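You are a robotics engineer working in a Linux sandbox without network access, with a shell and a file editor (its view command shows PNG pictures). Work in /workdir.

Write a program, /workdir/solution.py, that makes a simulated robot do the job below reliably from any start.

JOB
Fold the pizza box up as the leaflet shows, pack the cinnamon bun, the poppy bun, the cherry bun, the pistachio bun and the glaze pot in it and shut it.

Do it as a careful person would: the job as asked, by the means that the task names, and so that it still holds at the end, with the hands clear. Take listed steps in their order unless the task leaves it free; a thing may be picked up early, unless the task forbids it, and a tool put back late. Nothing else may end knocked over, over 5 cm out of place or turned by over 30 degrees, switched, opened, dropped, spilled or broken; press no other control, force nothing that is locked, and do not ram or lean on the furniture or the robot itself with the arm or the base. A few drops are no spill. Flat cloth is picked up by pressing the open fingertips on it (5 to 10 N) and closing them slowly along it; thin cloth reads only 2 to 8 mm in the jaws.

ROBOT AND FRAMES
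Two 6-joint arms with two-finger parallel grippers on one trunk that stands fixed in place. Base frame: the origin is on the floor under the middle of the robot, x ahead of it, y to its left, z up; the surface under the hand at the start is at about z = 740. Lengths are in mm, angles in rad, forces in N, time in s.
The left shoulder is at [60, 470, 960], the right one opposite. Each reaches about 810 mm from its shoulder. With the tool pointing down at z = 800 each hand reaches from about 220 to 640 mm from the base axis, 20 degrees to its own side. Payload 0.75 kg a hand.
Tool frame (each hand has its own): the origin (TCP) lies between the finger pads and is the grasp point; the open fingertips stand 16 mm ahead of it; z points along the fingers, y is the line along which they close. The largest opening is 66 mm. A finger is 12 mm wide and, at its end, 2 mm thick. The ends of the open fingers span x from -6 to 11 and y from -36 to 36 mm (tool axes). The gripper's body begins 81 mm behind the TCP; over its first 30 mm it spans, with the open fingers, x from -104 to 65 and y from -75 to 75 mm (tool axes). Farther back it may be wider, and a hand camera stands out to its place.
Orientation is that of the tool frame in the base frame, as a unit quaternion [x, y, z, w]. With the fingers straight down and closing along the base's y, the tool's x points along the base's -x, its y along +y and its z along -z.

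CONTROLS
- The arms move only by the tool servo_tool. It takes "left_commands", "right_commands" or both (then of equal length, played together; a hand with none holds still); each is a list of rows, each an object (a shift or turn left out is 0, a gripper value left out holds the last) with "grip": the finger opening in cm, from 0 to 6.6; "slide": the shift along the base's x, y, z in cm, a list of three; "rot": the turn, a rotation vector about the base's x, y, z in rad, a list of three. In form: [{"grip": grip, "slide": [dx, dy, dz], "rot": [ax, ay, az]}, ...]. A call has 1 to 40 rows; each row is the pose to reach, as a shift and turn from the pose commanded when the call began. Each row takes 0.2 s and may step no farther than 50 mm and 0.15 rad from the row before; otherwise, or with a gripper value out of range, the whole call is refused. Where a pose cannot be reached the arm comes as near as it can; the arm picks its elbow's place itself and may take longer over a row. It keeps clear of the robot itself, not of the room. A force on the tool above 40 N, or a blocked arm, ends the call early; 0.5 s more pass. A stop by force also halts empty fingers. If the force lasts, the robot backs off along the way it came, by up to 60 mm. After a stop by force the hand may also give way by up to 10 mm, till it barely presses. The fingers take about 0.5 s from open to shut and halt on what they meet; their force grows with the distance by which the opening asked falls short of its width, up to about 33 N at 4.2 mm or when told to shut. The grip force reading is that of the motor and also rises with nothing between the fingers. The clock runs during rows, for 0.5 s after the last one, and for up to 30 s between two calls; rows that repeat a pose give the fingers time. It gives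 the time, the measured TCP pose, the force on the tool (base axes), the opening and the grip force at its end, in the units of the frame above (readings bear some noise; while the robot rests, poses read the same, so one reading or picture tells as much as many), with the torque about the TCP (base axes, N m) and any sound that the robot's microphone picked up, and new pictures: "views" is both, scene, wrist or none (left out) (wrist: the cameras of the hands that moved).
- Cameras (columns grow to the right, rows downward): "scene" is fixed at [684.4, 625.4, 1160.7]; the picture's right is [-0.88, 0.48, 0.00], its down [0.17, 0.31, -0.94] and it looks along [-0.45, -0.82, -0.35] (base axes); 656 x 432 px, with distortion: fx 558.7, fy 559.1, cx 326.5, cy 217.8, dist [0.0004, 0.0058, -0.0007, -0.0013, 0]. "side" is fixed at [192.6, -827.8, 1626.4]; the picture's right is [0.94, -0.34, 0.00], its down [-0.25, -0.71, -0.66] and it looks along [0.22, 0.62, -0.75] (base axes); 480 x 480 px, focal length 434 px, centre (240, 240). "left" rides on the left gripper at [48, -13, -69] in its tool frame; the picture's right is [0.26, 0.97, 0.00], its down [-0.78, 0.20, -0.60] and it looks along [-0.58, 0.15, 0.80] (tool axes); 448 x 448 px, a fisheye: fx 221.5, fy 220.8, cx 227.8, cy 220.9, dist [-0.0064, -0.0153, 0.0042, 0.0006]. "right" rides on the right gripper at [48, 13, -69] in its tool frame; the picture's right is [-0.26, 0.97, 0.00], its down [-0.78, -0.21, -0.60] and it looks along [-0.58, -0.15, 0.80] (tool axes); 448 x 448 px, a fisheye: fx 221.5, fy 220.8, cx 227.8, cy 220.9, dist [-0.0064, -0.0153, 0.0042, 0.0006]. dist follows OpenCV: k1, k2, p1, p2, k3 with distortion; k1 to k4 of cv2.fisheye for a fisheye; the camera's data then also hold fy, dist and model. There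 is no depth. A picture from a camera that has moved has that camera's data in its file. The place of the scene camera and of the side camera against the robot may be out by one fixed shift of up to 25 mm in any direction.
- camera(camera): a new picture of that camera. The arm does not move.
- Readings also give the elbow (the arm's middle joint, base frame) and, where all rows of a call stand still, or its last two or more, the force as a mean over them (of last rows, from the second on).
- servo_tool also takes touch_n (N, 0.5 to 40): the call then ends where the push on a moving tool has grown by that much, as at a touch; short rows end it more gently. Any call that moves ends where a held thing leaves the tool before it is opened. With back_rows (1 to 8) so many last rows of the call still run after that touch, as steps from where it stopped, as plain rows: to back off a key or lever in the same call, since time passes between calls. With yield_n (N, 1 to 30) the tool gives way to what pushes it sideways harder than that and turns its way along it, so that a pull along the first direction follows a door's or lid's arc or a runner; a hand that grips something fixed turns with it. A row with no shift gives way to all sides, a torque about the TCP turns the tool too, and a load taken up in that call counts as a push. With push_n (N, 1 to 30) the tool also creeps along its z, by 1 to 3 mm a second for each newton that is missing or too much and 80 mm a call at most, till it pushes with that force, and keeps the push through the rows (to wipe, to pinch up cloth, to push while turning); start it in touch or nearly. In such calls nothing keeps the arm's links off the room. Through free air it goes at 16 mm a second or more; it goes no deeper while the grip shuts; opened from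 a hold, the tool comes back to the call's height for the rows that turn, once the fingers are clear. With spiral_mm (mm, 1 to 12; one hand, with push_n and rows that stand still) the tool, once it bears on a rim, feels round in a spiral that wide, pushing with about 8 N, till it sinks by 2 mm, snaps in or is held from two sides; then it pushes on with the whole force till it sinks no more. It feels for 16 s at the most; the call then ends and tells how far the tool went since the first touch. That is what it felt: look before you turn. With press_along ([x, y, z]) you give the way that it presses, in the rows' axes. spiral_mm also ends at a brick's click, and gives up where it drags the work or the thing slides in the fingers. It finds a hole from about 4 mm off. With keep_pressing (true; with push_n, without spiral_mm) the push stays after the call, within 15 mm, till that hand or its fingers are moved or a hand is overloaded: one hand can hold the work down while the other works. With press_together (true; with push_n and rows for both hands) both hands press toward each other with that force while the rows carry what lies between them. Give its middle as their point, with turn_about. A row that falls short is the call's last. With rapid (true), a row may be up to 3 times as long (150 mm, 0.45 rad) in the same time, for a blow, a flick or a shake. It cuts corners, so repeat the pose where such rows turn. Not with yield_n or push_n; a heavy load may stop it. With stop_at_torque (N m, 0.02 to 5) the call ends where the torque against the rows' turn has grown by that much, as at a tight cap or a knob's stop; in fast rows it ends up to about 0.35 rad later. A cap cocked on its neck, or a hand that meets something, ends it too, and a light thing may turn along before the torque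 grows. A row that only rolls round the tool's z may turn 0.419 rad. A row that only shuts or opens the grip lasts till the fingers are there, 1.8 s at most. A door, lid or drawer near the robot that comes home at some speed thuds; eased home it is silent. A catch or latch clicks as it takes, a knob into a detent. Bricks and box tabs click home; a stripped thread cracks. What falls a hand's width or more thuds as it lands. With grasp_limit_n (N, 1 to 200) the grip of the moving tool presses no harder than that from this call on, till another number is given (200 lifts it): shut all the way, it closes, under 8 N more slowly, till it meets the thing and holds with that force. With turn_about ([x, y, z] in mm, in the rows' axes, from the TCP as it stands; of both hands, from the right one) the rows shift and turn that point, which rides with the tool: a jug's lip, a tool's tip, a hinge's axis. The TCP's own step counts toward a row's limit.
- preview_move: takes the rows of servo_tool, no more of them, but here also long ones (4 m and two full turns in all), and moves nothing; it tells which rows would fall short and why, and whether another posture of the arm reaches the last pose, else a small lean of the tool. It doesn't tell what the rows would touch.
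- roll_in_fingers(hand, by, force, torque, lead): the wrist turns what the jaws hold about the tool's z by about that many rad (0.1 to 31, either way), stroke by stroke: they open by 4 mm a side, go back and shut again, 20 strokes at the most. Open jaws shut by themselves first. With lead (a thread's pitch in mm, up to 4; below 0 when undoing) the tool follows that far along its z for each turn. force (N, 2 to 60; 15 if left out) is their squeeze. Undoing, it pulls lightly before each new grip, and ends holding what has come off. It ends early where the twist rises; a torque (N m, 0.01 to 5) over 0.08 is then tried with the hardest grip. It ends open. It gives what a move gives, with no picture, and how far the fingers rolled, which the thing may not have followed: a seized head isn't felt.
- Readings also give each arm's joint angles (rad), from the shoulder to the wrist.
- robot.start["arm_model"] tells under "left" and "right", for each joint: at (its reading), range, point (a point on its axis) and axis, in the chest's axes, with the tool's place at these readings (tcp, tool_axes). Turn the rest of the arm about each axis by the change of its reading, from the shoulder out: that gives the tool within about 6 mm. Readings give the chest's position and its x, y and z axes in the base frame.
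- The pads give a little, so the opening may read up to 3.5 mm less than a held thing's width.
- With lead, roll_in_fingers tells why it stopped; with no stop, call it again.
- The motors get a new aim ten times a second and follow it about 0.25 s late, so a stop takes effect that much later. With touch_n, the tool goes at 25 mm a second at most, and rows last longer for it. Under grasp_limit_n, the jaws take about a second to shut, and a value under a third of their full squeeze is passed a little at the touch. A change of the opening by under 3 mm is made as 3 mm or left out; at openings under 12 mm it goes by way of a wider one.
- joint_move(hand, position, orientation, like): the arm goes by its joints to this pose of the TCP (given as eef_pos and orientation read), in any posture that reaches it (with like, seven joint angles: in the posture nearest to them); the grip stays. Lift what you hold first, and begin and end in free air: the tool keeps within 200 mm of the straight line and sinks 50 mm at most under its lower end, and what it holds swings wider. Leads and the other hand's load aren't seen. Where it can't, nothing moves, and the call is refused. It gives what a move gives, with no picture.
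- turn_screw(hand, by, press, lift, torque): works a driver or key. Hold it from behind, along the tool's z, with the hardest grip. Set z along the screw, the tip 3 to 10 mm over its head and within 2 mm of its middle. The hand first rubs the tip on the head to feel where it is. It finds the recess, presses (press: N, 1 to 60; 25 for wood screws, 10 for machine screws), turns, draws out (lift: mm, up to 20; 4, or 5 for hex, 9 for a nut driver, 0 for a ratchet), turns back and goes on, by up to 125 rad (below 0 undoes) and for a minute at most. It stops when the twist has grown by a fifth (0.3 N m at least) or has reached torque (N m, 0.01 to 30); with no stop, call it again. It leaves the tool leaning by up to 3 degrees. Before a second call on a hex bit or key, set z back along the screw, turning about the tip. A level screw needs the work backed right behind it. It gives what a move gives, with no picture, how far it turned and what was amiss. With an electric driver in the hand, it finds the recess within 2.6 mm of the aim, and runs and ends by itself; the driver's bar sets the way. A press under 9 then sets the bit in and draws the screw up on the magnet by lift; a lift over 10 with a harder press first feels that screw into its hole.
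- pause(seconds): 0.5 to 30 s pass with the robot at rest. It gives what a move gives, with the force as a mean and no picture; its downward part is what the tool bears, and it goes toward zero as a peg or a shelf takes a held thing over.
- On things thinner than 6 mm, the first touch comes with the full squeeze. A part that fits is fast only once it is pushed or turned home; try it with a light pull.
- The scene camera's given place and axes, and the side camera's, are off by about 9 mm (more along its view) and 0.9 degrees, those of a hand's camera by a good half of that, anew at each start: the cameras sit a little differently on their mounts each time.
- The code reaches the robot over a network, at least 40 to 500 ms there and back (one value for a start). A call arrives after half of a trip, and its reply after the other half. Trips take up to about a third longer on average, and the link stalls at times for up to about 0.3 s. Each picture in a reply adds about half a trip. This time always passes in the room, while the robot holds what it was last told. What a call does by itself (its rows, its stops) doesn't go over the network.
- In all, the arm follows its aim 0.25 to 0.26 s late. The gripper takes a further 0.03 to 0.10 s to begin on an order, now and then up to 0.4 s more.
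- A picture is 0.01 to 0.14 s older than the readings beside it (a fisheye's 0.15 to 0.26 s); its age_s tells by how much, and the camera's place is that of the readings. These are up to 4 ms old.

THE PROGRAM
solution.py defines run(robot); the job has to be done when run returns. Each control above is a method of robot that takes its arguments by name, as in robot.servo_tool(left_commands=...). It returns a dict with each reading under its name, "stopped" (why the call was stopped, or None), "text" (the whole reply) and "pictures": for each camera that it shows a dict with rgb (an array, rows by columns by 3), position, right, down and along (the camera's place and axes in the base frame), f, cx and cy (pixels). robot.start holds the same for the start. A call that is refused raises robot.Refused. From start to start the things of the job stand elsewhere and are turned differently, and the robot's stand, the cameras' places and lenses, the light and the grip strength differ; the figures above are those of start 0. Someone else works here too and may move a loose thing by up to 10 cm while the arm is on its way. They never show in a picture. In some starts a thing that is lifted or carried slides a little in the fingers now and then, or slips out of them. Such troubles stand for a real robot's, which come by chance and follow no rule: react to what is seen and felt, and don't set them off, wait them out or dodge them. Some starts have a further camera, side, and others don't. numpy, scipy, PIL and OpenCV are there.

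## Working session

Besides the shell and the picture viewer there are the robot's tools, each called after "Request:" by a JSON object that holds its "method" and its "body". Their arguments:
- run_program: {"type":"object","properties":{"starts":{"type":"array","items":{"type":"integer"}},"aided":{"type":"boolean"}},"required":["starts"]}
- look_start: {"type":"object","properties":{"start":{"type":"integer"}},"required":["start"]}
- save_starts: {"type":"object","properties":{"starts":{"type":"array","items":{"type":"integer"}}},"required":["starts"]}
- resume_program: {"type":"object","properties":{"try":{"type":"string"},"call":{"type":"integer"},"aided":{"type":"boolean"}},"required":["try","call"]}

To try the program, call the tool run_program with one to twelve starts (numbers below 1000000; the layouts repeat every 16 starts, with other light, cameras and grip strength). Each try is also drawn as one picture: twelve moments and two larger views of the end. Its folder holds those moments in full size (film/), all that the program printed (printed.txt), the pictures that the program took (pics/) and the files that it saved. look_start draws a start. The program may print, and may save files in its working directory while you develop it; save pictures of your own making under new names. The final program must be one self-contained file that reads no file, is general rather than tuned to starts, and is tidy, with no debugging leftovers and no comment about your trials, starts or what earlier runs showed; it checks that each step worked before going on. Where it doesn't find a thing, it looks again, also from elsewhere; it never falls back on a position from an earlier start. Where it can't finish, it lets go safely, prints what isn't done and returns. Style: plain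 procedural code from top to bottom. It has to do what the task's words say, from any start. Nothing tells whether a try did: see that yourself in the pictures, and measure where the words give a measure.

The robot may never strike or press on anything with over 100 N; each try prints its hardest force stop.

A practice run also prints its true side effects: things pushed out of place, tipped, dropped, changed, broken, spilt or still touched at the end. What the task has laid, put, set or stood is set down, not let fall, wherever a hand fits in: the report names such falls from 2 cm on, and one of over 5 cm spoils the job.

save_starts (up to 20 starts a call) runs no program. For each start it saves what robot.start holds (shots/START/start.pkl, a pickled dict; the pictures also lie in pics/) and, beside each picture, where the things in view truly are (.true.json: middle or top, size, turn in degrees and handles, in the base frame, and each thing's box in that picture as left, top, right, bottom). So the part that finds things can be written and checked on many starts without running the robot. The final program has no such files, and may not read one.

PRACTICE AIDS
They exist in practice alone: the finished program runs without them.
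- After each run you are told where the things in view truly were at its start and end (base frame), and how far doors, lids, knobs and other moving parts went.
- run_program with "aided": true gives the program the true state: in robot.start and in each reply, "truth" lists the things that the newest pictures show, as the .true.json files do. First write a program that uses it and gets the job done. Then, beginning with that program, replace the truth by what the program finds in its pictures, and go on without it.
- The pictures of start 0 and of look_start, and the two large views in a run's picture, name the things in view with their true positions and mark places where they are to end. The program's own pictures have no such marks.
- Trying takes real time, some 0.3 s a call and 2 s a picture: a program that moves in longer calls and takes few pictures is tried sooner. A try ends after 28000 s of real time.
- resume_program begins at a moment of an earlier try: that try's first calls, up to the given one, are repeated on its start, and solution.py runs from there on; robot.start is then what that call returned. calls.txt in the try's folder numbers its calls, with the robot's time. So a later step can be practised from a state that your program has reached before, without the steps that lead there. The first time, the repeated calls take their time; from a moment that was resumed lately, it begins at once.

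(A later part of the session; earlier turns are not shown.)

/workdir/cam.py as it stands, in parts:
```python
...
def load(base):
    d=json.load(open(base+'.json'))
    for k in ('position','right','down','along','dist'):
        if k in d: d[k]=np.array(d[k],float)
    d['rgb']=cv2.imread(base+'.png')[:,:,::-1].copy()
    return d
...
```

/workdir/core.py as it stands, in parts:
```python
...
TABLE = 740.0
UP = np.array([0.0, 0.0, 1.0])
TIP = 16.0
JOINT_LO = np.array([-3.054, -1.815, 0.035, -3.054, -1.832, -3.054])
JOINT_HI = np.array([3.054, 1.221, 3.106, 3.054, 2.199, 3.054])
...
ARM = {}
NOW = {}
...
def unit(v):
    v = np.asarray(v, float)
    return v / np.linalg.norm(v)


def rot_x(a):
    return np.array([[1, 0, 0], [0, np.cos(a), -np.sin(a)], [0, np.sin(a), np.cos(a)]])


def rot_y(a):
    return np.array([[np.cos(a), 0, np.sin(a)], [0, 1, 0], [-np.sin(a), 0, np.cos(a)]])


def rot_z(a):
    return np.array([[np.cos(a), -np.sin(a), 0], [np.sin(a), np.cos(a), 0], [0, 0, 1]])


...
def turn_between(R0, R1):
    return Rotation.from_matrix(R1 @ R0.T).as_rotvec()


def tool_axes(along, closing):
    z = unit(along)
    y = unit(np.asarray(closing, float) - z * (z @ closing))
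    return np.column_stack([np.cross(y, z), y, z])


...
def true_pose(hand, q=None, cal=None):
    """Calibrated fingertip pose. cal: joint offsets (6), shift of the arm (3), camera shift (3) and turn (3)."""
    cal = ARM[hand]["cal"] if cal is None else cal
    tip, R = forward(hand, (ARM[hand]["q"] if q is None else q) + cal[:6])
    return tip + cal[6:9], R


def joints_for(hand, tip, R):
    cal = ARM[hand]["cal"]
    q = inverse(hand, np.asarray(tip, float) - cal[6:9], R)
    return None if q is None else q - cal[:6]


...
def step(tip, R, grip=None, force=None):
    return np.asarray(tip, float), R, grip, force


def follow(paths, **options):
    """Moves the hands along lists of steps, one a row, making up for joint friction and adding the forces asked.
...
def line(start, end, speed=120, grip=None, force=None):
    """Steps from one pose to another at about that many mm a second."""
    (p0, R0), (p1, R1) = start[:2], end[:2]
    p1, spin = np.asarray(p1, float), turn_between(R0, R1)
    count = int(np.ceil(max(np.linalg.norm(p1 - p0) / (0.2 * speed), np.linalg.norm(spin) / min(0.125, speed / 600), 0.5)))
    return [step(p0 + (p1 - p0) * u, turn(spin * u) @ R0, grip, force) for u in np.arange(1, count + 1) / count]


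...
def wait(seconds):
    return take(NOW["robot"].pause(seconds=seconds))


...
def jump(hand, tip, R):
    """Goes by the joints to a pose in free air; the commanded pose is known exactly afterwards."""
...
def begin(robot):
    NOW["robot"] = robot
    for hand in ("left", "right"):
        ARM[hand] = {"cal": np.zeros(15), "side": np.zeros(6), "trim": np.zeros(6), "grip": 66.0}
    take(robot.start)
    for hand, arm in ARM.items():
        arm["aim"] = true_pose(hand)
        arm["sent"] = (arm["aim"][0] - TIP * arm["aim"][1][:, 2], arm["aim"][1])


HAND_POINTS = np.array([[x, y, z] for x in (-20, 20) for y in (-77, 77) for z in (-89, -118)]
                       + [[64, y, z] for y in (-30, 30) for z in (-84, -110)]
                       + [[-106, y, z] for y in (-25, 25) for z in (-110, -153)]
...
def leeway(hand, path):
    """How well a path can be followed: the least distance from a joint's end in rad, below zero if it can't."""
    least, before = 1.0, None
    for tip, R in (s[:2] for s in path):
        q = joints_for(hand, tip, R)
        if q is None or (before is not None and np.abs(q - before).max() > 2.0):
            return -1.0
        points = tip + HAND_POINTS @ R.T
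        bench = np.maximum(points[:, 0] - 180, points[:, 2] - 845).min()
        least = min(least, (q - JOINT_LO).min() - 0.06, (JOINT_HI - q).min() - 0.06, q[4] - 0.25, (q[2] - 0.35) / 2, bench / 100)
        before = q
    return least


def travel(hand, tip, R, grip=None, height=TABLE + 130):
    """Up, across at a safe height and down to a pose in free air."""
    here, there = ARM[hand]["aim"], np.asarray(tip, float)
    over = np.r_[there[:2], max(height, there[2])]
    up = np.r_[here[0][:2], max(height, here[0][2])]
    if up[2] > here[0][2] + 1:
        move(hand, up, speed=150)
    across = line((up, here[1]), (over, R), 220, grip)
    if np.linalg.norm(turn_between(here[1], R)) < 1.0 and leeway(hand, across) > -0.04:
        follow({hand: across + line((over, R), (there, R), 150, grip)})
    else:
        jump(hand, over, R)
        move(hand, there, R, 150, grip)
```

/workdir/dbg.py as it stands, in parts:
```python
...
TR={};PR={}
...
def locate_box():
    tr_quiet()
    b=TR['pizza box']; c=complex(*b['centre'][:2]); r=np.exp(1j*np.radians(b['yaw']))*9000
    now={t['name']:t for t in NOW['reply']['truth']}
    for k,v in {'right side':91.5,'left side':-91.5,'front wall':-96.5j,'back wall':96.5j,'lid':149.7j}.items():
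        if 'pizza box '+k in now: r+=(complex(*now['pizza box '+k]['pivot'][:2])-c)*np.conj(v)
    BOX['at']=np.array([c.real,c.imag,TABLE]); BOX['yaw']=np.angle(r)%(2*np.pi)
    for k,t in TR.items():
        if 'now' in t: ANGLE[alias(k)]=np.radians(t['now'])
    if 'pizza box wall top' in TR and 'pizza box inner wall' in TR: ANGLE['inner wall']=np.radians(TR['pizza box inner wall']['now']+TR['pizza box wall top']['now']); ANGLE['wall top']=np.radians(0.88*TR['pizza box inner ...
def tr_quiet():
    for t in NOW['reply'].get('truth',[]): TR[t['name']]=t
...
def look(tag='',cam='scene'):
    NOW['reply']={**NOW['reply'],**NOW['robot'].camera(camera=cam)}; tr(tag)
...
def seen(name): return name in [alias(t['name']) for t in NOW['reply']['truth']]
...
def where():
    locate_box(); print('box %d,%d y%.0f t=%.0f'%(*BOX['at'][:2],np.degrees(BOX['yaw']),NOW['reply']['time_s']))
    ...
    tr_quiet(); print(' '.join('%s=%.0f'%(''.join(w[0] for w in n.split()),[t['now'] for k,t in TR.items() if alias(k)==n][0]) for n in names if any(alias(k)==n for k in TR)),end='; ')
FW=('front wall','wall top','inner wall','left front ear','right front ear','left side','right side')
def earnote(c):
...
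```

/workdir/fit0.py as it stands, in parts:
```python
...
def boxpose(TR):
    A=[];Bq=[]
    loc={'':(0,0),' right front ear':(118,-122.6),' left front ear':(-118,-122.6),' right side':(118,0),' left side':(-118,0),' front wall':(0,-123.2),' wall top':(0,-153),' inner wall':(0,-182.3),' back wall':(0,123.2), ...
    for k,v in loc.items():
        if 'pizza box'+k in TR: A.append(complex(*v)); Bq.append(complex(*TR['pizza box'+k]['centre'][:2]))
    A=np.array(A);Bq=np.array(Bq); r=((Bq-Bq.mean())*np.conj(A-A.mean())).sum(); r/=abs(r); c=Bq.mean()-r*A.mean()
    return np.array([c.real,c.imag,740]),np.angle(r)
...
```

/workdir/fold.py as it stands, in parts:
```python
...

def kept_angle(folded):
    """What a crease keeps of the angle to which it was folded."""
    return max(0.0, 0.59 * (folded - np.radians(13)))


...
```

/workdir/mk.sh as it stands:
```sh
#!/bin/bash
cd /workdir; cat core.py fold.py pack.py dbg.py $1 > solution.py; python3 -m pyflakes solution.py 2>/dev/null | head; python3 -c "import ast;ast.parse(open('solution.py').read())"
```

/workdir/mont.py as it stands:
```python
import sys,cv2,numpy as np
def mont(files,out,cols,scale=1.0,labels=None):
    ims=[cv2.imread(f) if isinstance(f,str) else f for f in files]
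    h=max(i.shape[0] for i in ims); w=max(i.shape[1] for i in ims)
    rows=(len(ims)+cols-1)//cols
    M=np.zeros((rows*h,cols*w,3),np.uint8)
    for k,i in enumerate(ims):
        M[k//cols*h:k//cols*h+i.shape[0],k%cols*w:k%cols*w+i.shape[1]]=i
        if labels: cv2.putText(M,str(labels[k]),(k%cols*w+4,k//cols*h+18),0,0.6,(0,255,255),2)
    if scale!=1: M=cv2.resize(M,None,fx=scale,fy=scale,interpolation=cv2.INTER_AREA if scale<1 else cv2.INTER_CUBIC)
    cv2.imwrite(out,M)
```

```bash
cd /workdir && cat > see.py <<'EOF'


BOX = {"at": np.array([0.0, 0.0, TABLE]), "yaw": np.pi}
CARD = 3.0
OPEN = 66.0


def whole(half):
    return half + [(-x, y) for x, y in half[::-1]]


# The blank, laid flat with the floor's middle at the origin and the lid toward +y: each panel's parent and its
# outline, which begins and ends at the ends of its crease.
PANELS = {"floor": (None, whole([(91.5, -96.5), (91.5, 96.5)])),
          "front wall": ("floor", whole([(91.5, -96.5), (91.5, -149.5)])),
          "wall top": ("front wall", whole([(88.7, -149.5), (88.7, -156.3)])),
          "inner wall": ("wall top", whole([(88.7, -156.3), (86, -206), (67, -206), (66, -209), (34, -209), (33, -206)])),
          "back wall": ("floor", whole([(91.5, 96.5), (91.5, 149.7)])),
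          "lid": ("back wall", whole([(87, 149.7), (87, 333.4)])),
          "flap": ("lid", whole([(81.5, 333.4), (70, 377.7)]))}
for word, sign in (("right", 1), ("left", -1)):
    for part, parent, outline in (
            ("side", "floor", [(91.5, -93.3), (144.5, -93.3), (144.5, 93.3), (91.5, 93.3)]),
            ("front ear", word + " side", [(94, -93.3), (94, -152.5), (132.5, -152.5), (142.5, -133), (142.5, -93.3)]),
            ("back ear", word + " side", [(94, 93.3), (94, 152.5), (132.5, 152.5), (142.5, 133), (142.5, 93.3)]),
            ("wing", "lid", [(87, 156.5), (97, 159.5), (107, 168.5), (115, 180.5), (131.5, 206.5), (131.5, 309.5), (87, 326.5)])):
        PANELS[word + " " + part] = (parent, [(sign * x, y) for x, y in outline])
ANGLE = dict.fromkeys(PANELS, 0.0)
BLANK = {}
CAL_SPREAD = np.array([0.02, 0.01, 0.02, 0.04, 0.04, 0.04, 6, 6, 3, 6, 6, 6, 0.02, 0.02, 0.02])


def on_box(x, y, z=0.0):
    return BOX["at"] + rot_z(BOX["yaw"]) @ [x, y, z]


def box_way(x, y, z=0.0):
    return rot_z(BOX["yaw"]) @ [x, y, z]


def draw_blank():
    """Draws the flat blank as a map of panels and spreads marks along its cut edges and creases."""
    label, marks, hinges = np.full((1200, 640), -1, np.int32), [], []
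    for index, (parent, outline) in enumerate(PANELS.values()):
        cv2.fillPoly(label, [np.round(2 * np.array(outline) + [320, 430]).astype(np.int32)], index)
    for index, (name, (parent, outline)) in enumerate(PANELS.items()):
        corners = np.c_[outline, np.zeros(len(outline))]
        children = [i for i, panel in enumerate(PANELS.values()) if panel[0] == name]
        for i, (a, b) in enumerate(zip(corners, np.roll(corners, -1, 0))):
            out = np.cross(unit(b - a), UP) * np.sign(cv2.contourArea(np.float32(outline), True))
            crease, count = i == len(corners) - 1, int(np.linalg.norm(b - a) / 7)
            for point in (a + (b - a) * (k + 0.5) / count for k in range(count)):
                column, row = np.round(2 * (point + 1.2 * out)[:2] + [320, 430]).astype(int)
                if label[row, column] not in children:
                    marks.append((index, list(PANELS).index(parent) if crease and parent else index, point, out))
        hinges.append((a, np.cross(UP, out)))
    BLANK.update(zip(("panel", "partner", "point", "out"), map(np.array, zip(*marks))), label=label, hinges=hinges)


def panel_frames():
    """Axes and origin of each panel's middle plane, such that flat coordinates hold in it."""
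    frames = {None: (rot_z(BOX["yaw"]), BOX["at"] + CARD / 2 * UP)}
    for (name, (parent, _)), (point, axis) in zip(PANELS.items(), BLANK["hinges"]):
        R, origin = frames[parent]
        folded = R @ cv2.Rodrigues(axis * ANGLE[name])[0]
        frames[name] = folded, origin + (R - folded) @ point
    return map(np.array, zip(*(frames[name] for name in PANELS)))


def eye(view):
    """Axes and place of the camera that took a picture."""
    arm = ARM[view["hand"]]
    tip, R = true_pose(view["hand"], view["q"])
    axes = R @ arm["mount"][0] @ cv2.Rodrigues(arm["cal"][12:])[0]
    return axes @ cv2.Rodrigues(view["nudge"][3:])[0], tip + R @ (arm["mount"][1] + arm["cal"][9:12]) + axes @ view["nudge"][:3]


def pixels(view, points):
    axes, place = eye(view)
    x, y, z = np.moveaxis((points - place) @ axes, -1, 0)
    lens, radius = view["lens"], np.hypot(x, y) + 1e-9
    angle = np.minimum(np.arctan2(radius, z), 1.5)
    scale = angle * np.polyval(np.r_[lens["dist"][::-1], 1], angle ** 2) / radius
    return np.stack([lens["cx"] + lens["f"] * x * scale, lens["cy"] + lens["fy"] * y * scale], -1)


def sample(image, at):
    return map_coordinates(image, [at[..., 1], at[..., 0]], order=1)


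def as_view(hand, q, picture):
    """Card is yellower than wood, which shows in "tint" whatever the shade; "free" is what the black hands leave of the picture."""
    rgb = picture["rgb"]
    logs = np.log(cv2.GaussianBlur(rgb.astype(np.float32), (0, 0), 0.7) + 4)
    red, green, blue = np.moveaxis(logs, -1, 0)
    black = ((rgb.max(-1) < 25) | ((red < np.log(85)) & (red - blue < 0.42))).astype(np.uint8)
    black = cv2.dilate(cv2.morphologyEx(black, cv2.MORPH_OPEN, np.ones((5, 5))), np.ones((7, 7)))
    return {"hand": hand, "q": q, "nudge": np.zeros(6), "lens": picture, "logs": logs, "free": np.float32(1 - black),
            "tint": green - red - 0.45 * (blue - green), "light": (red + green) / 2}


def card_depth(place, points):
    """How far before these points (behind them, if below zero) the line of sight from a place first meets card."""
    axes, origins = panel_frames()
    start = np.einsum("pi,pij->pj", place - origins, axes)[:, None]
    ways = np.einsum("ni,pij->pnj", points - place, axes)
    part = -start[..., 2] / np.where(np.abs(ways[..., 2]) < 1e-6, 1e-6, ways[..., 2])
    column, row = np.moveaxis(np.clip(2 * (start + part[..., None] * ways)[..., :2] + [320.5, 430.5], 0, [639, 1199]).astype(int), -1, 0)
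    met = (BLANK["label"][row, column] == np.arange(len(PANELS))[:, None]) & (part > 0)
    return (1 - np.where(met, part, np.inf).min(0)) * np.linalg.norm(points - place, axis=1)


def mark_points(index, face):
    """Marks of the blank on the card's inner (+1) or outer (-1) face; at a crease, where the two panels' faces meet."""
    axes, origins = panel_frames()
    own, normal, other = BLANK["panel"][index], axes[BLANK["panel"][index], :, 2], axes[BLANK["partner"][index], :, 2]
    mitre = (normal + other) / np.maximum(1 + (normal * other).sum(1), 0.7)[:, None]
    return origins[own] + np.einsum("nij,nj->ni", axes[own], BLANK["point"][index]) + CARD / 2 * face[:, None] * mitre


def visible_marks(view, names=PANELS):
    """The marks on these panels that a picture should show: their numbers, the face on which they show, their pixels,
    the picture's direction across the edge, and whether card stands there against something else."""
    index = np.flatnonzero(np.isin(BLANK["panel"], [list(PANELS).index(name) for name in names]))
    axes, place = next(panel_frames())[BLANK["panel"][index]], eye(view)[1]
    middle, out = mark_points(index, np.zeros(len(index))), np.einsum("nij,nj->ni", axes, BLANK["out"][index])
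    across = np.cross(np.cross(out, axes[:, :, 2]), middle - place)
    across *= (np.sign((across * out).sum(1)) / np.linalg.norm(across, axis=1))[:, None]
    bare = np.isinf(card_depth(place, middle + 4 * across)) & (BLANK["partner"][index] == BLANK["panel"][index])
    face = np.sign((np.where(bare[:, None], across, place - middle) * axes[:, :, 2]).sum(1))
    points = mark_points(index, face)
    at = pixels(view, points)
    along = pixels(view, points + np.cross(out, axes[:, :, 2])) - at
    normal = along[:, ::-1] * [-1, 1] / np.linalg.norm(along, axis=1)[:, None]
    normal *= np.sign(((pixels(view, points + across) - at) * normal).sum(1))[:, None]
    facing = np.abs(((place - middle) * axes[:, :, 2]).sum(1)) / np.linalg.norm(place - middle, axis=1)
    keep = (card_depth(place, points + across) < 2 + 2 / (facing + 0.1)) & (sample(view["free"], at) > 0.99) & (np.linalg.norm(along, axis=1) > 0.2)
    keep &= (facing > 0.08) & (bare | (points[:, 2] > TABLE + 0.4 * CARD))
    return index[keep], face[keep], at[keep], normal[keep], bare[keep]


def edges_across(view, at, normal, bare, reach):
    """Offsets, up to reach pixels either way, and strengths of the edges found across each mark."""
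    offsets = np.arange(-reach - 3, reach + 3.1, 0.5)
    grid = at[:, None, None] + offsets[:, None, None] * normal[:, None, None] + np.arange(-3, 3.1, 1.5)[:, None] * (normal[:, ::-1] * [-1, 1])[:, None, None]
    tint, light = sample(view["tint"], grid).mean(2), sample(view["light"], grid).mean(2)
    shading = np.maximum(gaussian_filter1d(light, 2.6, order=2) / 0.003, np.abs(gaussian_filter1d(light, 2.0, order=1)) / 0.02)
    strength = np.maximum(np.where(bare[:, None], -gaussian_filter1d(tint, 2.4, order=1) / 0.006, shading), 0)
    before, here, after = strength[:, 5:-7], strength[:, 6:-6], strength[:, 7:-5]
    peak = (here > before) & (here >= after) & (sample(view["free"], grid[:, 6:-6, 2]) > 0.99)
    return offsets[6:-6] + peak * 0.25 * (before - after) / np.minimum(before - 2 * here + after, -1e-9), peak * here ** 3 / (0.4 + here ** 3)


def agreement(views, names=PANELS, blur=1.0):
    """For each mark of these panels in sight, how well an edge in the picture bears it out, from 0 to 1."""
    rates = []
    for view in views:
        offsets, strengths = edges_across(view, *visible_marks(view, names)[2:], int(2.5 * blur + 1))
        rates.append((strengths * np.exp(-0.5 * (offsets / blur) ** 2)).max(1))
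    return np.concatenate(rates)


def fit_edges(views, unknowns, blurs):
    """Adjusts unknowns, given as (holder, key, expected value, spread), till the box's edges lie on those in the pictures."""
    spread = np.array([unknown[3] for unknown in unknowns])
    for blur in blurs:
        marks = [visible_marks(view) for view in views]
        found = [edges_across(view, *seen[2:], int(2.5 * blur + 1)) for view, seen in zip(views, marks)]
        offsets, strengths = (np.concatenate(part) for part in zip(*found))
        slopes = []
        for holder, key, _, size in unknowns:
            holder[key] += size / 1000
            slopes.append(np.concatenate([((pixels(view, mark_points(index, face)) - at) * normal).sum(1) * 1000
                                          for view, (index, face, at, normal, _) in zip(views, marks)]))
            holder[key] -= size / 1000
        slopes, change = np.array(slopes).T, np.zeros(len(unknowns))
        pull = np.array([expected - holder[key] for holder, key, expected, _ in unknowns]) / spread
        for _ in range(5):
            weights = strengths * np.exp(-0.5 * ((offsets - (slopes @ change)[:, None]) / blur) ** 2)
            total = weights.sum(1)
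            weighted = slopes.T * (total / (total + 0.15) / (2 * blur) ** 2)
            change = np.linalg.solve(weighted @ slopes + np.eye(len(change)), weighted @ ((weights * offsets).sum(1) / (total + 1e-9)) + pull)
        for (holder, key, _, size), part in zip(unknowns, change):
            holder[key] += part * size


def box_unknowns():
    return [(BOX["at"], 0, BOX["at"][0], 30.0), (BOX["at"], 1, BOX["at"][1], 30.0), (BOX, "yaw", BOX["yaw"], 0.2)]


def nudge_unknowns(views, shift, swing):
    return [(view["nudge"], i, 0.0, shift if i < 3 else swing) for view in views for i in range(6)]


def search_box(views, reach, swing, stride):
    """Tries places and turns around the box's last known one for the best contrast of tint along its outline."""
    steps = np.arange(-reach, reach + 1, stride)
    shifts = np.stack(np.meshgrid(steps, steps, [0]), -1).reshape(-1, 1, 3)
    turns, score = np.arange(-swing, swing + 1e-3, stride / 220), 0
    for view in views:
        index = np.arange(0, len(BLANK["panel"]), 2)
        middle = mark_points(index, np.zeros(len(index)))
        out = stride * np.einsum("nij,nj->ni", next(panel_frames())[BLANK["panel"][index]], BLANK["out"][index])
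        place = eye(view)[1] if reach < 150 else BOX["at"] + 1e4 * UP
        outline = np.isinf(card_depth(place, middle + out)) & np.isfinite(card_depth(place, middle - out))
        tint, rates = np.where(view["free"] > 0, cv2.GaussianBlur(view["tint"], (0, 0), 1.2), np.nan), []
        for angle in turns:
            inside, outside = (pixels(view, (points[outline] - BOX["at"]) @ rot_z(angle).T + BOX["at"] + shifts) for points in (middle - out, middle + out))
            inside, outside = (cv2.remap(tint, np.float32(at), None, cv2.INTER_NEAREST, borderValue=np.nan) for at in (inside, outside))
            rates.append(np.nansum(np.clip((inside - outside) / 0.07, -1, 1) - 0.2, axis=1))
        score = score + np.array(rates)
    best = np.unravel_index(score.argmax(), score.shape)
    BOX["at"], BOX["yaw"] = BOX["at"] + shifts[best[1], 0], (BOX["yaw"] + turns[best[0]]) % (2 * np.pi)
    return score.max()
EOF
cat > off.py <<'EOF'
# offline helpers
import sys,pickle,time,glob,json
exec(open('/workdir/core.py').read()); exec(open('/workdir/see.py').read())
from mont import mont
np.set_printoptions(precision=1,suppress=True,linewidth=200)
def debug(*a,**k): print(*a,**k)
draw_blank()
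def mount_of(h,pos,quat,pic):
    R=Rotation.from_quat(quat).as_matrix(); u,s,v=np.linalg.svd(np.column_stack([pic['right'],pic['down'],pic['along']]))
    return R.T@u@v, R.T@(np.array(pic['position'])-pos)-TIP*UP
def overlay(view,scale=2,names=None):
    im=cv2.resize(view['lens']['rgb'][:,:,::-1],None,fx=scale,fy=scale,interpolation=cv2.INTER_CUBIC).copy()
    fr=cv2.resize(view['free'],None,fx=scale,fy=scale); im[fr<.5]=im[fr<.5]//2+np.array([60,0,0],np.uint8)
    idx,face,at,n,bare=visible_marks(view); r=agreement([view])
    for a,b,k in zip(at,bare,r):
        cv2.circle(im,tuple(np.round(((a+.5)*scale-.5)*8).astype(int)),10,((0,255,0) if b else (255,255,0)) if k>.4 else ((0,0,255) if b else (255,0,255)),-1,cv2.LINE_AA,3)
    return im
EOF
cat > tmp/t3.py <<'EOF'
exec(open('/workdir/off.py').read())
ims=[]
for s in range(16):
    S=pickle.load(open(f'shots/{s}/start.pkl','rb')); T=pickle.load(open('tmp/truth16.pkl','rb'))[s]['pizza box']
    h='right'; ARM[h]={'cal':np.zeros(15),'mount':mount_of(h,S[h+'_eef_pos'],S[h+'_orientation'],S['pictures'][h])}
    v=as_view(h,np.array(S[h+'_joint angles'])[[0,1,3,4,5,6]],S['pictures'][h])
    BOX['at']=np.array([420.,-150,TABLE]); BOX['yaw']=np.pi; t0=time.time()
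    sc=search_box([v],220,np.pi,14); t1=time.time(); a=BOX['at'].copy(),BOX['yaw']
    fit_edges([v],nudge_unknowns([v],10,.06),(10,7,5,3,2,1.5,1.2)); r=agreement([v])
    print(s,'%.0f'%sc,a[0][:2]-T['centre'][:2],'%.0f'%(np.degrees(a[1])-T['yaw']%360),'%.2f %d'%(r.mean(),len(r)),v['nudge'][:3],np.degrees(v['nudge'][3:]),'%.1f %.1f'%(t1-t0,time.time()-t1))
    ims.append(overlay(v,1.5))
mont([ims[i] for i in (0,4,6,9)],'tmp/a.png',2)
EOF
PYTHONPATH=. python3 tmp/t3.py
```

```text
Traceback (most recent call last):
  File "/workdir/tmp/t3.py", line 1, in <module>
    exec(open('/workdir/off.py').read())
    ~~~~^^^^^^^^^^^^^^^^^^^^^^^^^^^^^^^^
  File "<string>", line 3, in <module>
  File "<string>", line 3, in <module>
ModuleNotFoundError: No module named 'cv2'
```

```bash
cd /workdir && sed -i 's/^import sys,pickle,time,glob,json/import sys,pickle,time,glob,json; sys.path.insert(0,"\/workdir")/' off.py && python3 tmp/t3.py
```

```text
0 39 [7. 2.] 5 0.50 467 [-9.4  1.7 12.9] [ 1.4  1.2 -0.2] 1.0 0.1
1 39 [ -6. -23.] -4 0.59 529 [-15.9   3.2  14.6] [0.5 1.1 1.8] 1.0 0.1
2 43 [-9. -1.] -2 0.57 508 [ 1.  -2.4 -1.2] [ 0.5 -0.3 -1.5] 0.8 0.1
3 47 [32.  8.] 0 0.53 481 [ 1.5 18.7  6.8] [ 2.   0.5 -0.9] 0.8 0.1
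4 38 [ 5. 14.] 5 0.44 450 [ 1.2 -5.9 12.3] [-0.  -0.1 -0.9] 1.0 0.1
5 49 [  4. -10.] -1 0.57 455 [-4.1  6.6  4.4] [0.8 0.7 0.7] 1.0 0.1
6 28 [-10. -41.] -3 0.32 480 [-26.5  -0.7   7.4] [0.3 2.  0.3] 1.0 0.1
7 43 [  2. -12.] 3 0.51 470 [-11.8   2.7   5.5] [0.5 1.  1.6] 1.0 0.1
8 49 [ 5. 28.] 0 0.54 477 [22.2  0.2  8. ] [ 0.  -1.8 -2.2] 0.8 0.1
9 47 [-9. 31.] -3 0.53 515 [ 34.9 -12.  -12.7] [-1.9 -2.2  0.2] 0.8 0.1
10 50 [16. 10.] 2 0.51 490 [6.3 9.  9.5] [ 1.5 -0.1 -1.1] 0.8 0.1
11 47 [-6. -5.] 4 0.49 493 [-12.1  -9.8  -1.4] [-1.7  1.3 -1.1] 1.0 0.1
12 51 [ 6. -6.] -3 0.47 471 [-0.6  6.8  0.2] [0.6 0.2 1.1] 0.8 0.1
13 46 [-25.  -4.] -4 0.49 485 [  3.9 -15.9  -7.4] [-1.8 -0.3 -0.6] 1.0 0.1
14 49 [-3. 14.] -4 0.56 528 [16.6 -5.6 -2.1] [-1.5 -1.9  1.1] 1.0 0.1
15 37 [ -1. -40.] -3 0.51 475 [-17.3   3.    7.2] [-0.3  1.7  2.6] 0.8 0.1
```

View /workdir/tmp/a.png

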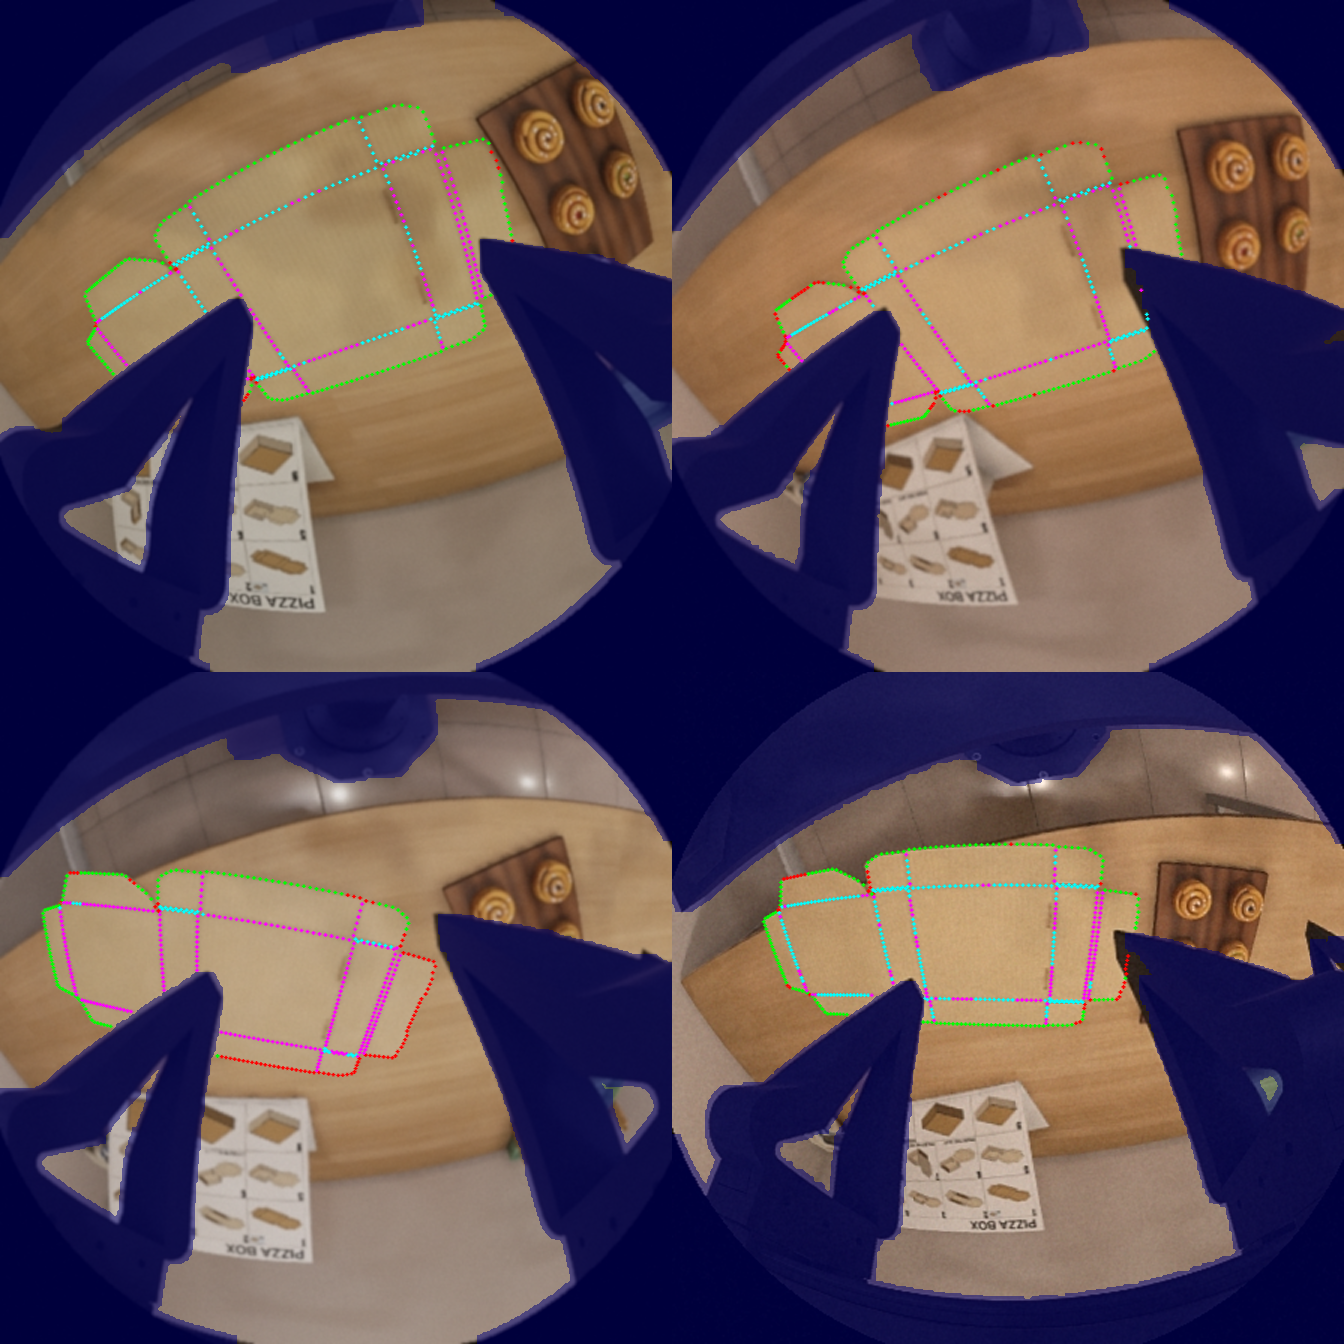

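```bash
cd /workdir && df -h . | tail -1 && sed -i 's/black = ((rgb.max(-1) < 25) | /black = ((red < np.log(48)) | /' see.py && python3 - <<'EOF'
s=open('/workdir/core.py').read()
s=s.replace('''        arm["sent"] = (arm["aim"][0] - TIP * arm["aim"][1][:, 2], arm["aim"][1])
''','''        arm["sent"] = (arm["aim"][0] - TIP * arm["aim"][1][:, 2], arm["aim"][1])
        picture, R = robot.start["pictures"][hand], Rotation.from_quat(robot.start[hand + "_orientation"]).as_matrix()
        axes = Rotation.from_matrix(np.column_stack([picture[key] for key in ("right", "down", "along")])).as_matrix()
        arm["mount"] = R.T @ axes, R.T @ np.subtract(picture["position"], robot.start[hand + "_eef_pos"]) - TIP * UP
''')
open('/workdir/core.py','w').write(s)
s=open('/workdir/fold.py').read()
a=s.index('BOX = {'); b=s.index('LEVEL =')
s=s[:a]+s[b:]
a=s.index('def on_box'); b=s.index('def kept_angle')
s=s[:a]+s[b:]
open('/workdir/fold.py','w').write(s)
EOF
cat > look.py <<'EOF'


def view_pose(target, slope, heading, distance):
    """The pose from which a hand's camera sees a point clear of the fingers; slope is the run of its sight per unit of fall."""
    R = tool_axes(np.r_[0.7 * np.asarray(slope), -1], (np.cos(heading), np.sin(heading), 0)) @ rot_y(0.12)
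    return target - distance * unit(np.r_[slope, -1]) - R @ [48, 0, -85], R


def can_view(hand, pose):
    return pose[0][2] > TABLE + 90 and pose[0][0] < 420 + (pose[0][2] - TABLE) and leeway(hand, [pose, (pose[0] + 30 * UP, pose[1])]) > 0.03


def photograph(hand, pose=None):
    if pose:
        travel(hand, *pose, OPEN)
    wait(0.6)
    return as_view(hand, ARM[hand]["q"], picture_from(hand))


def park(hand):
    travel(hand, np.array([300, 400 if hand == "left" else -480, TABLE + 220]), tool_axes(-UP, (0, 1, 0)))


def align(view):
    """Shifts the camera of a picture, whose place is known only roughly, till it shows the box where that is thought to be."""
    at, yaw, (axes, place) = BOX["at"], BOX["yaw"], eye(view)
    search_box([view], 60, 0.1, 10)
    back = rot_z(yaw - BOX["yaw"])
    view["nudge"][:] = np.r_[(at + back @ (place - BOX["at"]) - place) @ axes, turn_between(np.eye(3), axes.T @ back @ axes)]
    BOX["at"], BOX["yaw"] = at, yaw
    fit_edges([view], nudge_unknowns([view], 20, 0.06), (10, 7, 5, 3, 2, 1.5))


def calibrate(hand, span, count):
    """Learns how a hand and its camera truly lie from pictures of the box, taken from many sides; span is the stretch of
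    the box to look at. The right hand also settles where the box is."""
    arm, views, chance = ARM[hand], [], np.random.default_rng(0)
    for k in range(2 * count):
        poses = [view_pose(on_box(chance.uniform(-40, 40), chance.uniform(*span)), chance.uniform(-0.75, 0.75, 2),
                           chance.uniform(0, 2 * np.pi), chance.uniform(215, 300)) for _ in range(150)]
        poses = [pose for pose in poses if can_view(hand, pose) and abs(joints_for(hand, *pose)[5]) < 2.3][:25]
        taken = np.array([view["q"] for view in views] or [arm["q"]])
        view = photograph(hand, max(poses, key=lambda pose: np.linalg.norm((joints_for(hand, *pose) - taken) * [3, 3, 2, 2, 2, 0.6], axis=1).min()))
        align(view)
        rates = agreement([view])
        debug("%.2f" % rates.mean(), end=" ")
        if len(rates) > 120 and rates.mean() > 0.3:
            views.append(view)
        if len(views) == count:
            break
    unknowns = [(arm["cal"], i, 0.0, spread) for i, spread in enumerate(CAL_SPREAD)] + (box_unknowns() if hand == "right" else [])
    for slack, blurs in ((4, (2, 2)), (1, (2, 1.5, 1.2, 1))):
        fit_edges(views, unknowns + nudge_unknowns(views, 0.5 * slack, 0.003 * slack), blurs)
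    arm["aim"] = true_pose(hand)
    return views
EOF
cat >> dbg.py <<'EOF'

LOG=[]
def picture_from(hand):
    o=NOW['robot'].camera(camera=hand); NOW['reply']={**NOW['reply'],**o}; tr_quiet(); p=o['pictures'][hand]
    LOG.append(dict(hand=hand,q=ARM[hand]['q'].copy(),cal=ARM[hand]['cal'].copy(),mount=ARM[hand]['mount'],tag=NOW.get('tag'),truth=dict(TR),fresh=[t['name'] for t in o.get('truth',[])],box=(BOX['at'].copy(),BOX['yaw']),angle=dict(ANGLE),t=NOW['reply']['time_s'],
        pic={**{k:v for k,v in p.items() if k!='rgb'},'png':cv2.imencode('.png',p['rgb'])[1]}))
    return p
def dump(): pickle.dump(LOG,open('log.pkl','wb'))
EOF
sed -i 's/cat core.py fold.py/cat core.py see.py look.py fold.py/' mk.sh
cat > tmp/r.py <<'EOF'
def run(robot):
    begin(robot); draw_blank(); tr_quiet()
    for h in ARM: jump(h,*true_pose(h))
    park('left'); NOW['tag']='survey'
    down=tool_axes(-UP,(0,1,0))
    sv=[photograph('right',(np.array([400,y,TABLE+290]),down@rot_y(-0.1)@rot_x(r))) for y,r in ((-130,-0.35),(-200,0),(-450,0.1))]
    BOX['at']=np.array([420.,-150,TABLE]); print('%.0f'%search_box(sv[1:2],220,np.pi,14),BOX)
    NOW['tag']='cal'
    try: vs=calibrate('right',(-100,250),14)
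    finally: dump()
    c=ARM['right']['cal']; b=TR['pizza box']
    print('\n',np.degrees(c[:6]),c[6:12],np.degrees(c[12:]),BOX['at'][:2]-b['centre'][:2],'%.1f'%(np.degrees(BOX['yaw'])-b['yaw']%360),np.abs([v['nudge'] for v in vs]).max(0)*[1,1,1,57,57,57],NOW['reply']['time_s'])
EOF
./mk.sh tmp/r.py
```

```text
/dev/vda        252G  2.0G   80G   3% /
```

Request:
{"method": "run_program", "body": {"starts": [6,13], "aided": true}}

```text
start 6: the program ran to its end; ended at 99 s after 83 calls; force stops 0; side effects: none; picture: runs/059_start6/film.png
truly, at the start (base frame, mm): pizza box middle [490.0, -259.0, 741.0], turned 156.0 degrees; cinnamon bun middle [427.0, 35.0, 762.0]; pizza box inside top [489.0, -261.0, 743.0], turned 156.0 degrees; poppy bun middle [398.0, 120.0, 762.0]; cherry bun middle [512.0, 63.0, 762.0]; pistachio bun middle [483.0, 148.0, 762.0]; glaze pot middle [597.0, 92.0, 764.0], turned -71.0 degrees; dark serving board middle [498.0, 106.0, 745.0], turned -71.0 degrees; pizza box right side middle [383.0, -210.0, 741.0], turned to 0.0 degrees (shut 90.0, open 0.0); pizza box right front ear middle [433.0, -99.0, 741.0], turned to -0.0 degrees (shut 90.0, open 0.0); pizza box right back ear middle [332.0, -322.0, 741.0], turned to 0.0 degrees (shut 90.0, open 0.0); pizza box inner wall middle [566.0, -93.0, 741.0], turned to 0.0 degrees (shut 90.0, open 0.0); pizza box wall top middle [554.0, -120.0, 741.0], turned to -0.0 degrees (shut 90.0, open 0.0); pizza box front wall middle [541.0, -147.0, 741.0], turned to -0.0 degrees (shut 90.0, open 0.0); pizza box back wall middle [439.0, -371.0, 741.0], turned to -0.0 degrees (shut 90.0, open 0.0); pizza box right lid wing middle [291.0, -437.0, 741.0], turned to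 0.0 degrees (shut 90.0, open 0.0)
truly, at the end (base frame, mm): pizza box middle [490.0, -259.0, 741.0], turned 156.0 degrees; cinnamon bun middle [427.0, 35.0, 762.0]; pizza box inside top [489.0, -261.0, 743.0], turned 156.0 degrees; poppy bun middle [398.0, 120.0, 762.0]; cherry bun middle [512.0, 63.0, 762.0]; pistachio bun middle [483.0, 148.0, 762.0]; glaze pot middle [597.0, 92.0, 764.0], turned -71.0 degrees; pizza box right side middle [383.0, -210.0, 741.0], turned to 0.0 degrees (shut 90.0, open 0.0); pizza box right back ear middle [332.0, -322.0, 741.0], turned to 0.0 degrees (shut 90.0, open 0.0); pizza box right front ear middle [433.0, -99.0, 741.0], turned to -0.0 degrees (shut 90.0, open 0.0); pizza box back wall middle [439.0, -371.0, 741.0], turned to -0.0 degrees (shut 90.0, open 0.0); pizza box front wall middle [541.0, -147.0, 741.0], turned to -0.0 degrees (shut 90.0, open 0.0); pizza box right lid wing middle [291.0, -437.0, 741.0], turned to 0.0 degrees (shut 90.0, open 0.0); pizza box wall top middle [554.0, -120.0, 741.0], turned to -0.0 degrees (shut 90.0, open 0.0); pizza box inner wall middle [566.0, -93.0, 741.0], turned to 0.0 degrees (shut 90.0, open 0.0); pizza box lid middle [390.0, -479.0, 741.0], turned to -0.0 degrees (shut 90.0, open 0.0)
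truly, parts that move: pizza box right side turns from 90 (shut) to 0 (open) degrees: 0 at the start, 0 to 0 on the way, 0 at the end; pizza box right front ear turns from 90 (shut) to 0 (open) degrees: -0 at the start, -0 to -0 on the way, -0 at the end; pizza box right back ear turns from 90 (shut) to 0 (open) degrees: 0 at the start, 0 to 0 on the way, 0 at the end; pizza box inner wall turns from 90 (shut) to 0 (open) degrees: 0 at the start, 0 to 0 on the way, 0 at the end; pizza box wall top turns from 90 (shut) to 0 (open) degrees: -0 at the start, -0 to -0 on the way, -0 at the end; pizza box front wall turns from 90 (shut) to 0 (open) degrees: -0 at the start, -0 to -0 on the way, -0 at the end; pizza box back wall turns from 90 (shut) to 0 (open) degrees: -0 at the start, -0 to -0 on the way, -0 at the end; pizza box right lid wing turns from 90 (shut) to 0 (open) degrees: 0 at the start, 0 to 0 on the way, 0 at the end
56 {'at': array([ 480., -286.,  740.]), 'yaw': np.float64(2.6727272727272666)}
0.33 0.42 0.42 SHORT ["right hand out of reach, approached as far as the arm can: row 2 (row 2: the arm would meet the robot's body; "]
0.43 0.42 0.40 0.42 0.30 0.35 0.46 0.41 0.42 0.37 0.28 0.36 0.34 
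 [-0.3 -0.2 -0.2  1.  -0.9 -2.9] [-0.6 -1.1 -2.2 -3.9  4.3  6.8] [-0.2  0.8 -0.6] [4.8 0.3] -0.4 [0.2 0.3 0.5 0.1 0.1 0.1] 98.6

start 13: the program crashed; ended at 62 s after 56 calls; force stops 0; side effects: none; picture: runs/059_start13/film.png
truly, at the start (base frame, mm): pizza box middle [379.0, -114.0, 741.0], turned 146.0 degrees; cinnamon bun middle [333.0, 192.0, 762.0]; pizza box inside top [378.0, -115.0, 743.0], turned 146.0 degrees; poppy bun middle [327.0, 281.0, 762.0]; cherry bun middle [423.0, 197.0, 762.0]; pistachio bun middle [416.0, 287.0, 762.0]; glaze pot middle [512.0, 203.0, 764.0], turned -86.0 degrees; dark serving board middle [420.0, 242.0, 745.0], turned -86.0 degrees; pizza box right side middle [281.0, -48.0, 741.0], turned to 0.0 degrees (shut 90.0, open 0.0); pizza box right front ear middle [350.0, 54.0, 741.0], turned to -0.0 degrees (shut 90.0, open 0.0); pizza box front wall middle [448.0, -12.0, 741.0], turned to -0.0 degrees (shut 90.0, open 0.0); pizza box right back ear middle [212.0, -149.0, 741.0], turned to 0.0 degrees (shut 90.0, open 0.0); pizza box wall top middle [465.0, 13.0, 741.0], turned to -0.0 degrees (shut 90.0, open 0.0); dark trug handle middle [675.0, 490.0, 748.0], turned -90.0 degrees; pizza box inner wall middle [481.0, 37.0, 741.0], turned to -0.0 degrees (shut 90.0, open 0.0); pizza box back wall middle [310.0, -216.0, 741.0], turned to -0.0 degrees (shut 90.0, open 0.0)
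truly, at the end (base frame, mm): pizza box middle [379.0, -114.0, 741.0], turned 146.0 degrees; cinnamon bun middle [333.0, 192.0, 762.0]; pizza box inside top [378.0, -115.0, 743.0], turned 146.0 degrees; poppy bun middle [327.0, 281.0, 762.0]; cherry bun middle [423.0, 197.0, 762.0]; pistachio bun middle [416.0, 287.0, 762.0]; glaze pot middle [512.0, 203.0, 764.0], turned -86.0 degrees; pizza box right lid wing middle [152.0, -256.0, 741.0], turned to 0.0 degrees (shut 90.0, open 0.0); pizza box right back ear middle [212.0, -149.0, 741.0], turned to 0.0 degrees (shut 90.0, open 0.0); pizza box lid middle [243.0, -314.0, 741.0], turned to -0.0 degrees (shut 90.0, open 0.0); pizza box back wall middle [310.0, -216.0, 741.0], turned to -0.0 degrees (shut 90.0, open 0.0); pizza box lid flap middle [179.0, -407.0, 741.0], turned to 0.0 degrees (shut 90.0, open 0.0); pizza box right side middle [281.0, -48.0, 741.0], turned to 0.0 degrees (shut 90.0, open 0.0); pizza box left lid wing middle [330.0, -377.0, 741.0], turned to 0.0 degrees (shut 90.0, open 0.0); pizza box left back ear middle [408.0, -282.0, 741.0], turned to 0.0 degrees (shut 90.0, open 0.0); dark serving board middle [420.0, 242.0, 745.0], turned -86.0 degrees
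truly, parts that move: pizza box right side turns from 90 (shut) to 0 (open) degrees: 0 at the start, 0 to 0 on the way, 0 at the end; pizza box right front ear turns from 90 (shut) to 0 (open) degrees: -0 at the start, -0 to -0 on the way, -0 at the end; pizza box front wall turns from 90 (shut) to 0 (open) degrees: -0 at the start, -0 to -0 on the way, -0 at the end; pizza box right back ear turns from 90 (shut) to 0 (open) degrees: 0 at the start, 0 to 0 on the way, 0 at the end; pizza box wall top turns from 90 (shut) to 0 (open) degrees: -0 at the start, -0 to -0 on the way, -0 at the end; pizza box inner wall turns from 90 (shut) to 0 (open) degrees: -0 at the start, -0 to -0 on the way, -0 at the end; pizza box back wall turns from 90 (shut) to 0 (open) degrees: -0 at the start, -0 to -0 on the way, -0 at the end; pizza box left side turns from 90 (shut) to 0 (open) degrees: -0 at the start, -0 to -0 on the way, -0 at the end
34 {'at': array([ 382., -104.,  740.]), 'yaw': np.float64(2.481818181818176)}
0.48 0.42 0.47 0.45 0.45 0.53 0.47 0.47 0.43 0.50 Traceback (most recent call last):
  File "<frozen runpy>", line 203, in _run_module_as_main
  File "<frozen runpy>", line 88, in _run_code
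  File "solution.py", line 1102, in run
    try: vs=calibrate('right',(-100,250),14)
            ~~~~~~~~~^^^^^^^^^^^^^^^^^^^^^^^
  File "solution.py", line 539, in calibrate
    view = photograph(hand, max(poses, key=lambda pose: np.linalg.norm((joints_for(hand, *pose) - taken) * [3, 3, 2, 2, 2, 0.6], axis=1).min()))
  File "solution.py", line 511, in photograph
    travel(hand, *pose, OPEN)
    ~~~~~~^^^^^^^^^^^^^^^^^^^
  File "solution.py", line 281, in travel
    jump(hand, over, R)
    ~~~~^^^^^^^^^^^^^^^
  File "solution.py", line 232, in jump
    take(NOW["robot"].joint_move(hand=hand, position=p.tolist(), orientation=Rotation.from_matrix(Rc).as_quat().tolist(),
         ~~~~~~~~~~~~~~~~~~~~~~~^^^^^^^^^^^^^^^^^^^^^^^^^^^^^^^^^^^^^^^^^^^^^^^^^^^^^^^^^^^^^^^^^^^^^^^^^^^^^^^^^^^^^^^^^
                                 like=np.insert(command, 2, 0).tolist()))
                                 ^^^^^^^^^^^^^^^^^^^^^^^^^^^^^^^^^^^^^^^
           ~~~~~~~~~~~~^^
Refused: it found no way there; nothing moved
```

```bash
cd /workdir && python3 - <<'EOF'
s=open('/workdir/core.py').read()
a=s.index('def travel('); 
s=s[:a]+'''def travel(hand, tip, R, grip=None, height=TABLE + 130):
    """Up, across at a safe height and down to a pose in free air. On the way across all joints turn evenly."""
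    (here, R_here), there = ARM[hand]["aim"][:2], np.asarray(tip, float)
    up, over = np.r_[here[:2], max(height, here[2])], np.r_[there[:2], max(height, there[2])]
    first, last = (next(q for q in (joints_for(hand, high + (low - high) * u, axes) for u in (0, 0.3, 0.6, 1)) if q is not None)
                   for high, low, axes in ((up, here, R_here), (over, there, R)))
    (up, _), (over, _) = true_pose(hand, first), true_pose(hand, last)
    count = int(max(np.linalg.norm(over - up) / 40, np.abs(last - first).max() / 0.13)) + 1
    across = []
    for u in np.arange(1, count + 1) / count:
        point, axes = true_pose(hand, first + (last - first) * u)
        raised = np.r_[point[:2], max(point[2], up[2] + (over[2] - up[2]) * u)]
        across.append(step(point if joints_for(hand, raised, axes) is None else raised, axes, grip))
    return follow({hand: line((here, R_here), (up, R_here), 150) + across + line((over, R), (there, R), 150, grip)})
'''
s=s.replace('''        least = min(least, (q - JOINT_LO).min() - 0.06, (JOINT_HI - q).min() - 0.06, q[4] - 0.25, (q[2] - 0.35) / 2, bench / 100)
''','''        base = np.hypot(points[:, 0] - 60, np.abs(points[:, 1]) - 470).min() - 120
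        least = min(least, (q - JOINT_LO).min() - 0.06, (JOINT_HI - q).min() - 0.06, q[4] - 0.25, (q[2] - 0.35) / 2, bench / 100, base / 100)
''')
open('/workdir/core.py','w').write(s)
s=open('/workdir/look.py').read()
s=s.replace("pose[0][0] < 420 + (pose[0][2] - TABLE) and","260 < pose[0][0] < 420 + (pose[0][2] - TABLE) and")
s=s.replace("np.array([300, 400 if hand == \"left\" else -480, TABLE + 220])","np.array([340, 400 if hand == \"left\" else -480, TABLE + 220])")
open('/workdir/look.py','w').write(s)
EOF
grep -n "out of reach" -r runs/059_start6/*.txt | cut -c1-400; ./mk.sh tmp/r.py
```

```text
runs/059_start6/printed.txt:2:0.33 0.42 0.42 SHORT ["right hand out of reach, approached as far as the arm can: row 2 (row 2: the arm would meet the robot's body; "]
```

```bash
cd /workdir && cat >> off.py <<'EOF'
def load_log(run):
    L=pickle.load(open(sorted(glob.glob('/workdir/runs/%s*/log.pkl'%run))[0],'rb'))
    for a in L:
        a['pic']['rgb']=cv2.imdecode(a['pic']['png'],-1); ARM[a['hand']]={'cal':a['cal'].copy(),'mount':a['mount']}
    return L
def view_of(a): return as_view(a['hand'],a['q'],a['pic'])
EOF
cat > tmp/t4.py <<'EOF'
exec(open('/workdir/off.py').read())
ims=[]
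X,Y=np.meshgrid(np.arange(100,800,2.5),np.arange(-850,500,2.5)); G=np.stack([X,Y,0*X+TABLE],-1)
for s in range(16):
    S=pickle.load(open(f'shots/{s}/start.pkl','rb')); T=pickle.load(open('tmp/truth16.pkl','rb'))[s]['pizza box']
    h='right'; ARM[h]={'cal':np.zeros(15),'mount':mount_of(h,S[h+'_eef_pos'],S[h+'_orientation'],S['pictures'][h])}
    v=as_view(h,np.array(S[h+'_joint angles'])[[0,1,3,4,5,6]],S['pictures'][h])
    BOX['at']=np.array([*T['centre'][:2],TABLE]); BOX['yaw']=np.radians(T['yaw'])
    fit_edges([v],nudge_unknowns([v],10,.06),(20,14,10,7,5,3,2,1.5,1.2))
    im=cv2.remap(v['lens']['rgb'][:,:,::-1],np.float32(pixels(v,G)),None,cv2.INTER_LINEAR).copy()
    for x in range(200,800,100): cv2.line(im,(int((x-100)/2.5),0),(int((x-100)/2.5),600),(0,255,0),1)
    for y in range(-800,500,200): cv2.line(im,(0,int((y+850)/2.5)),(8,int((y+850)/2.5)),(0,255,255),2)
    ims.append(im)
mont(ims,'tmp/a.png',8,0.8,list(range(16)))
EOF
python3 tmp/t4.py
```

```text
(no output)
```

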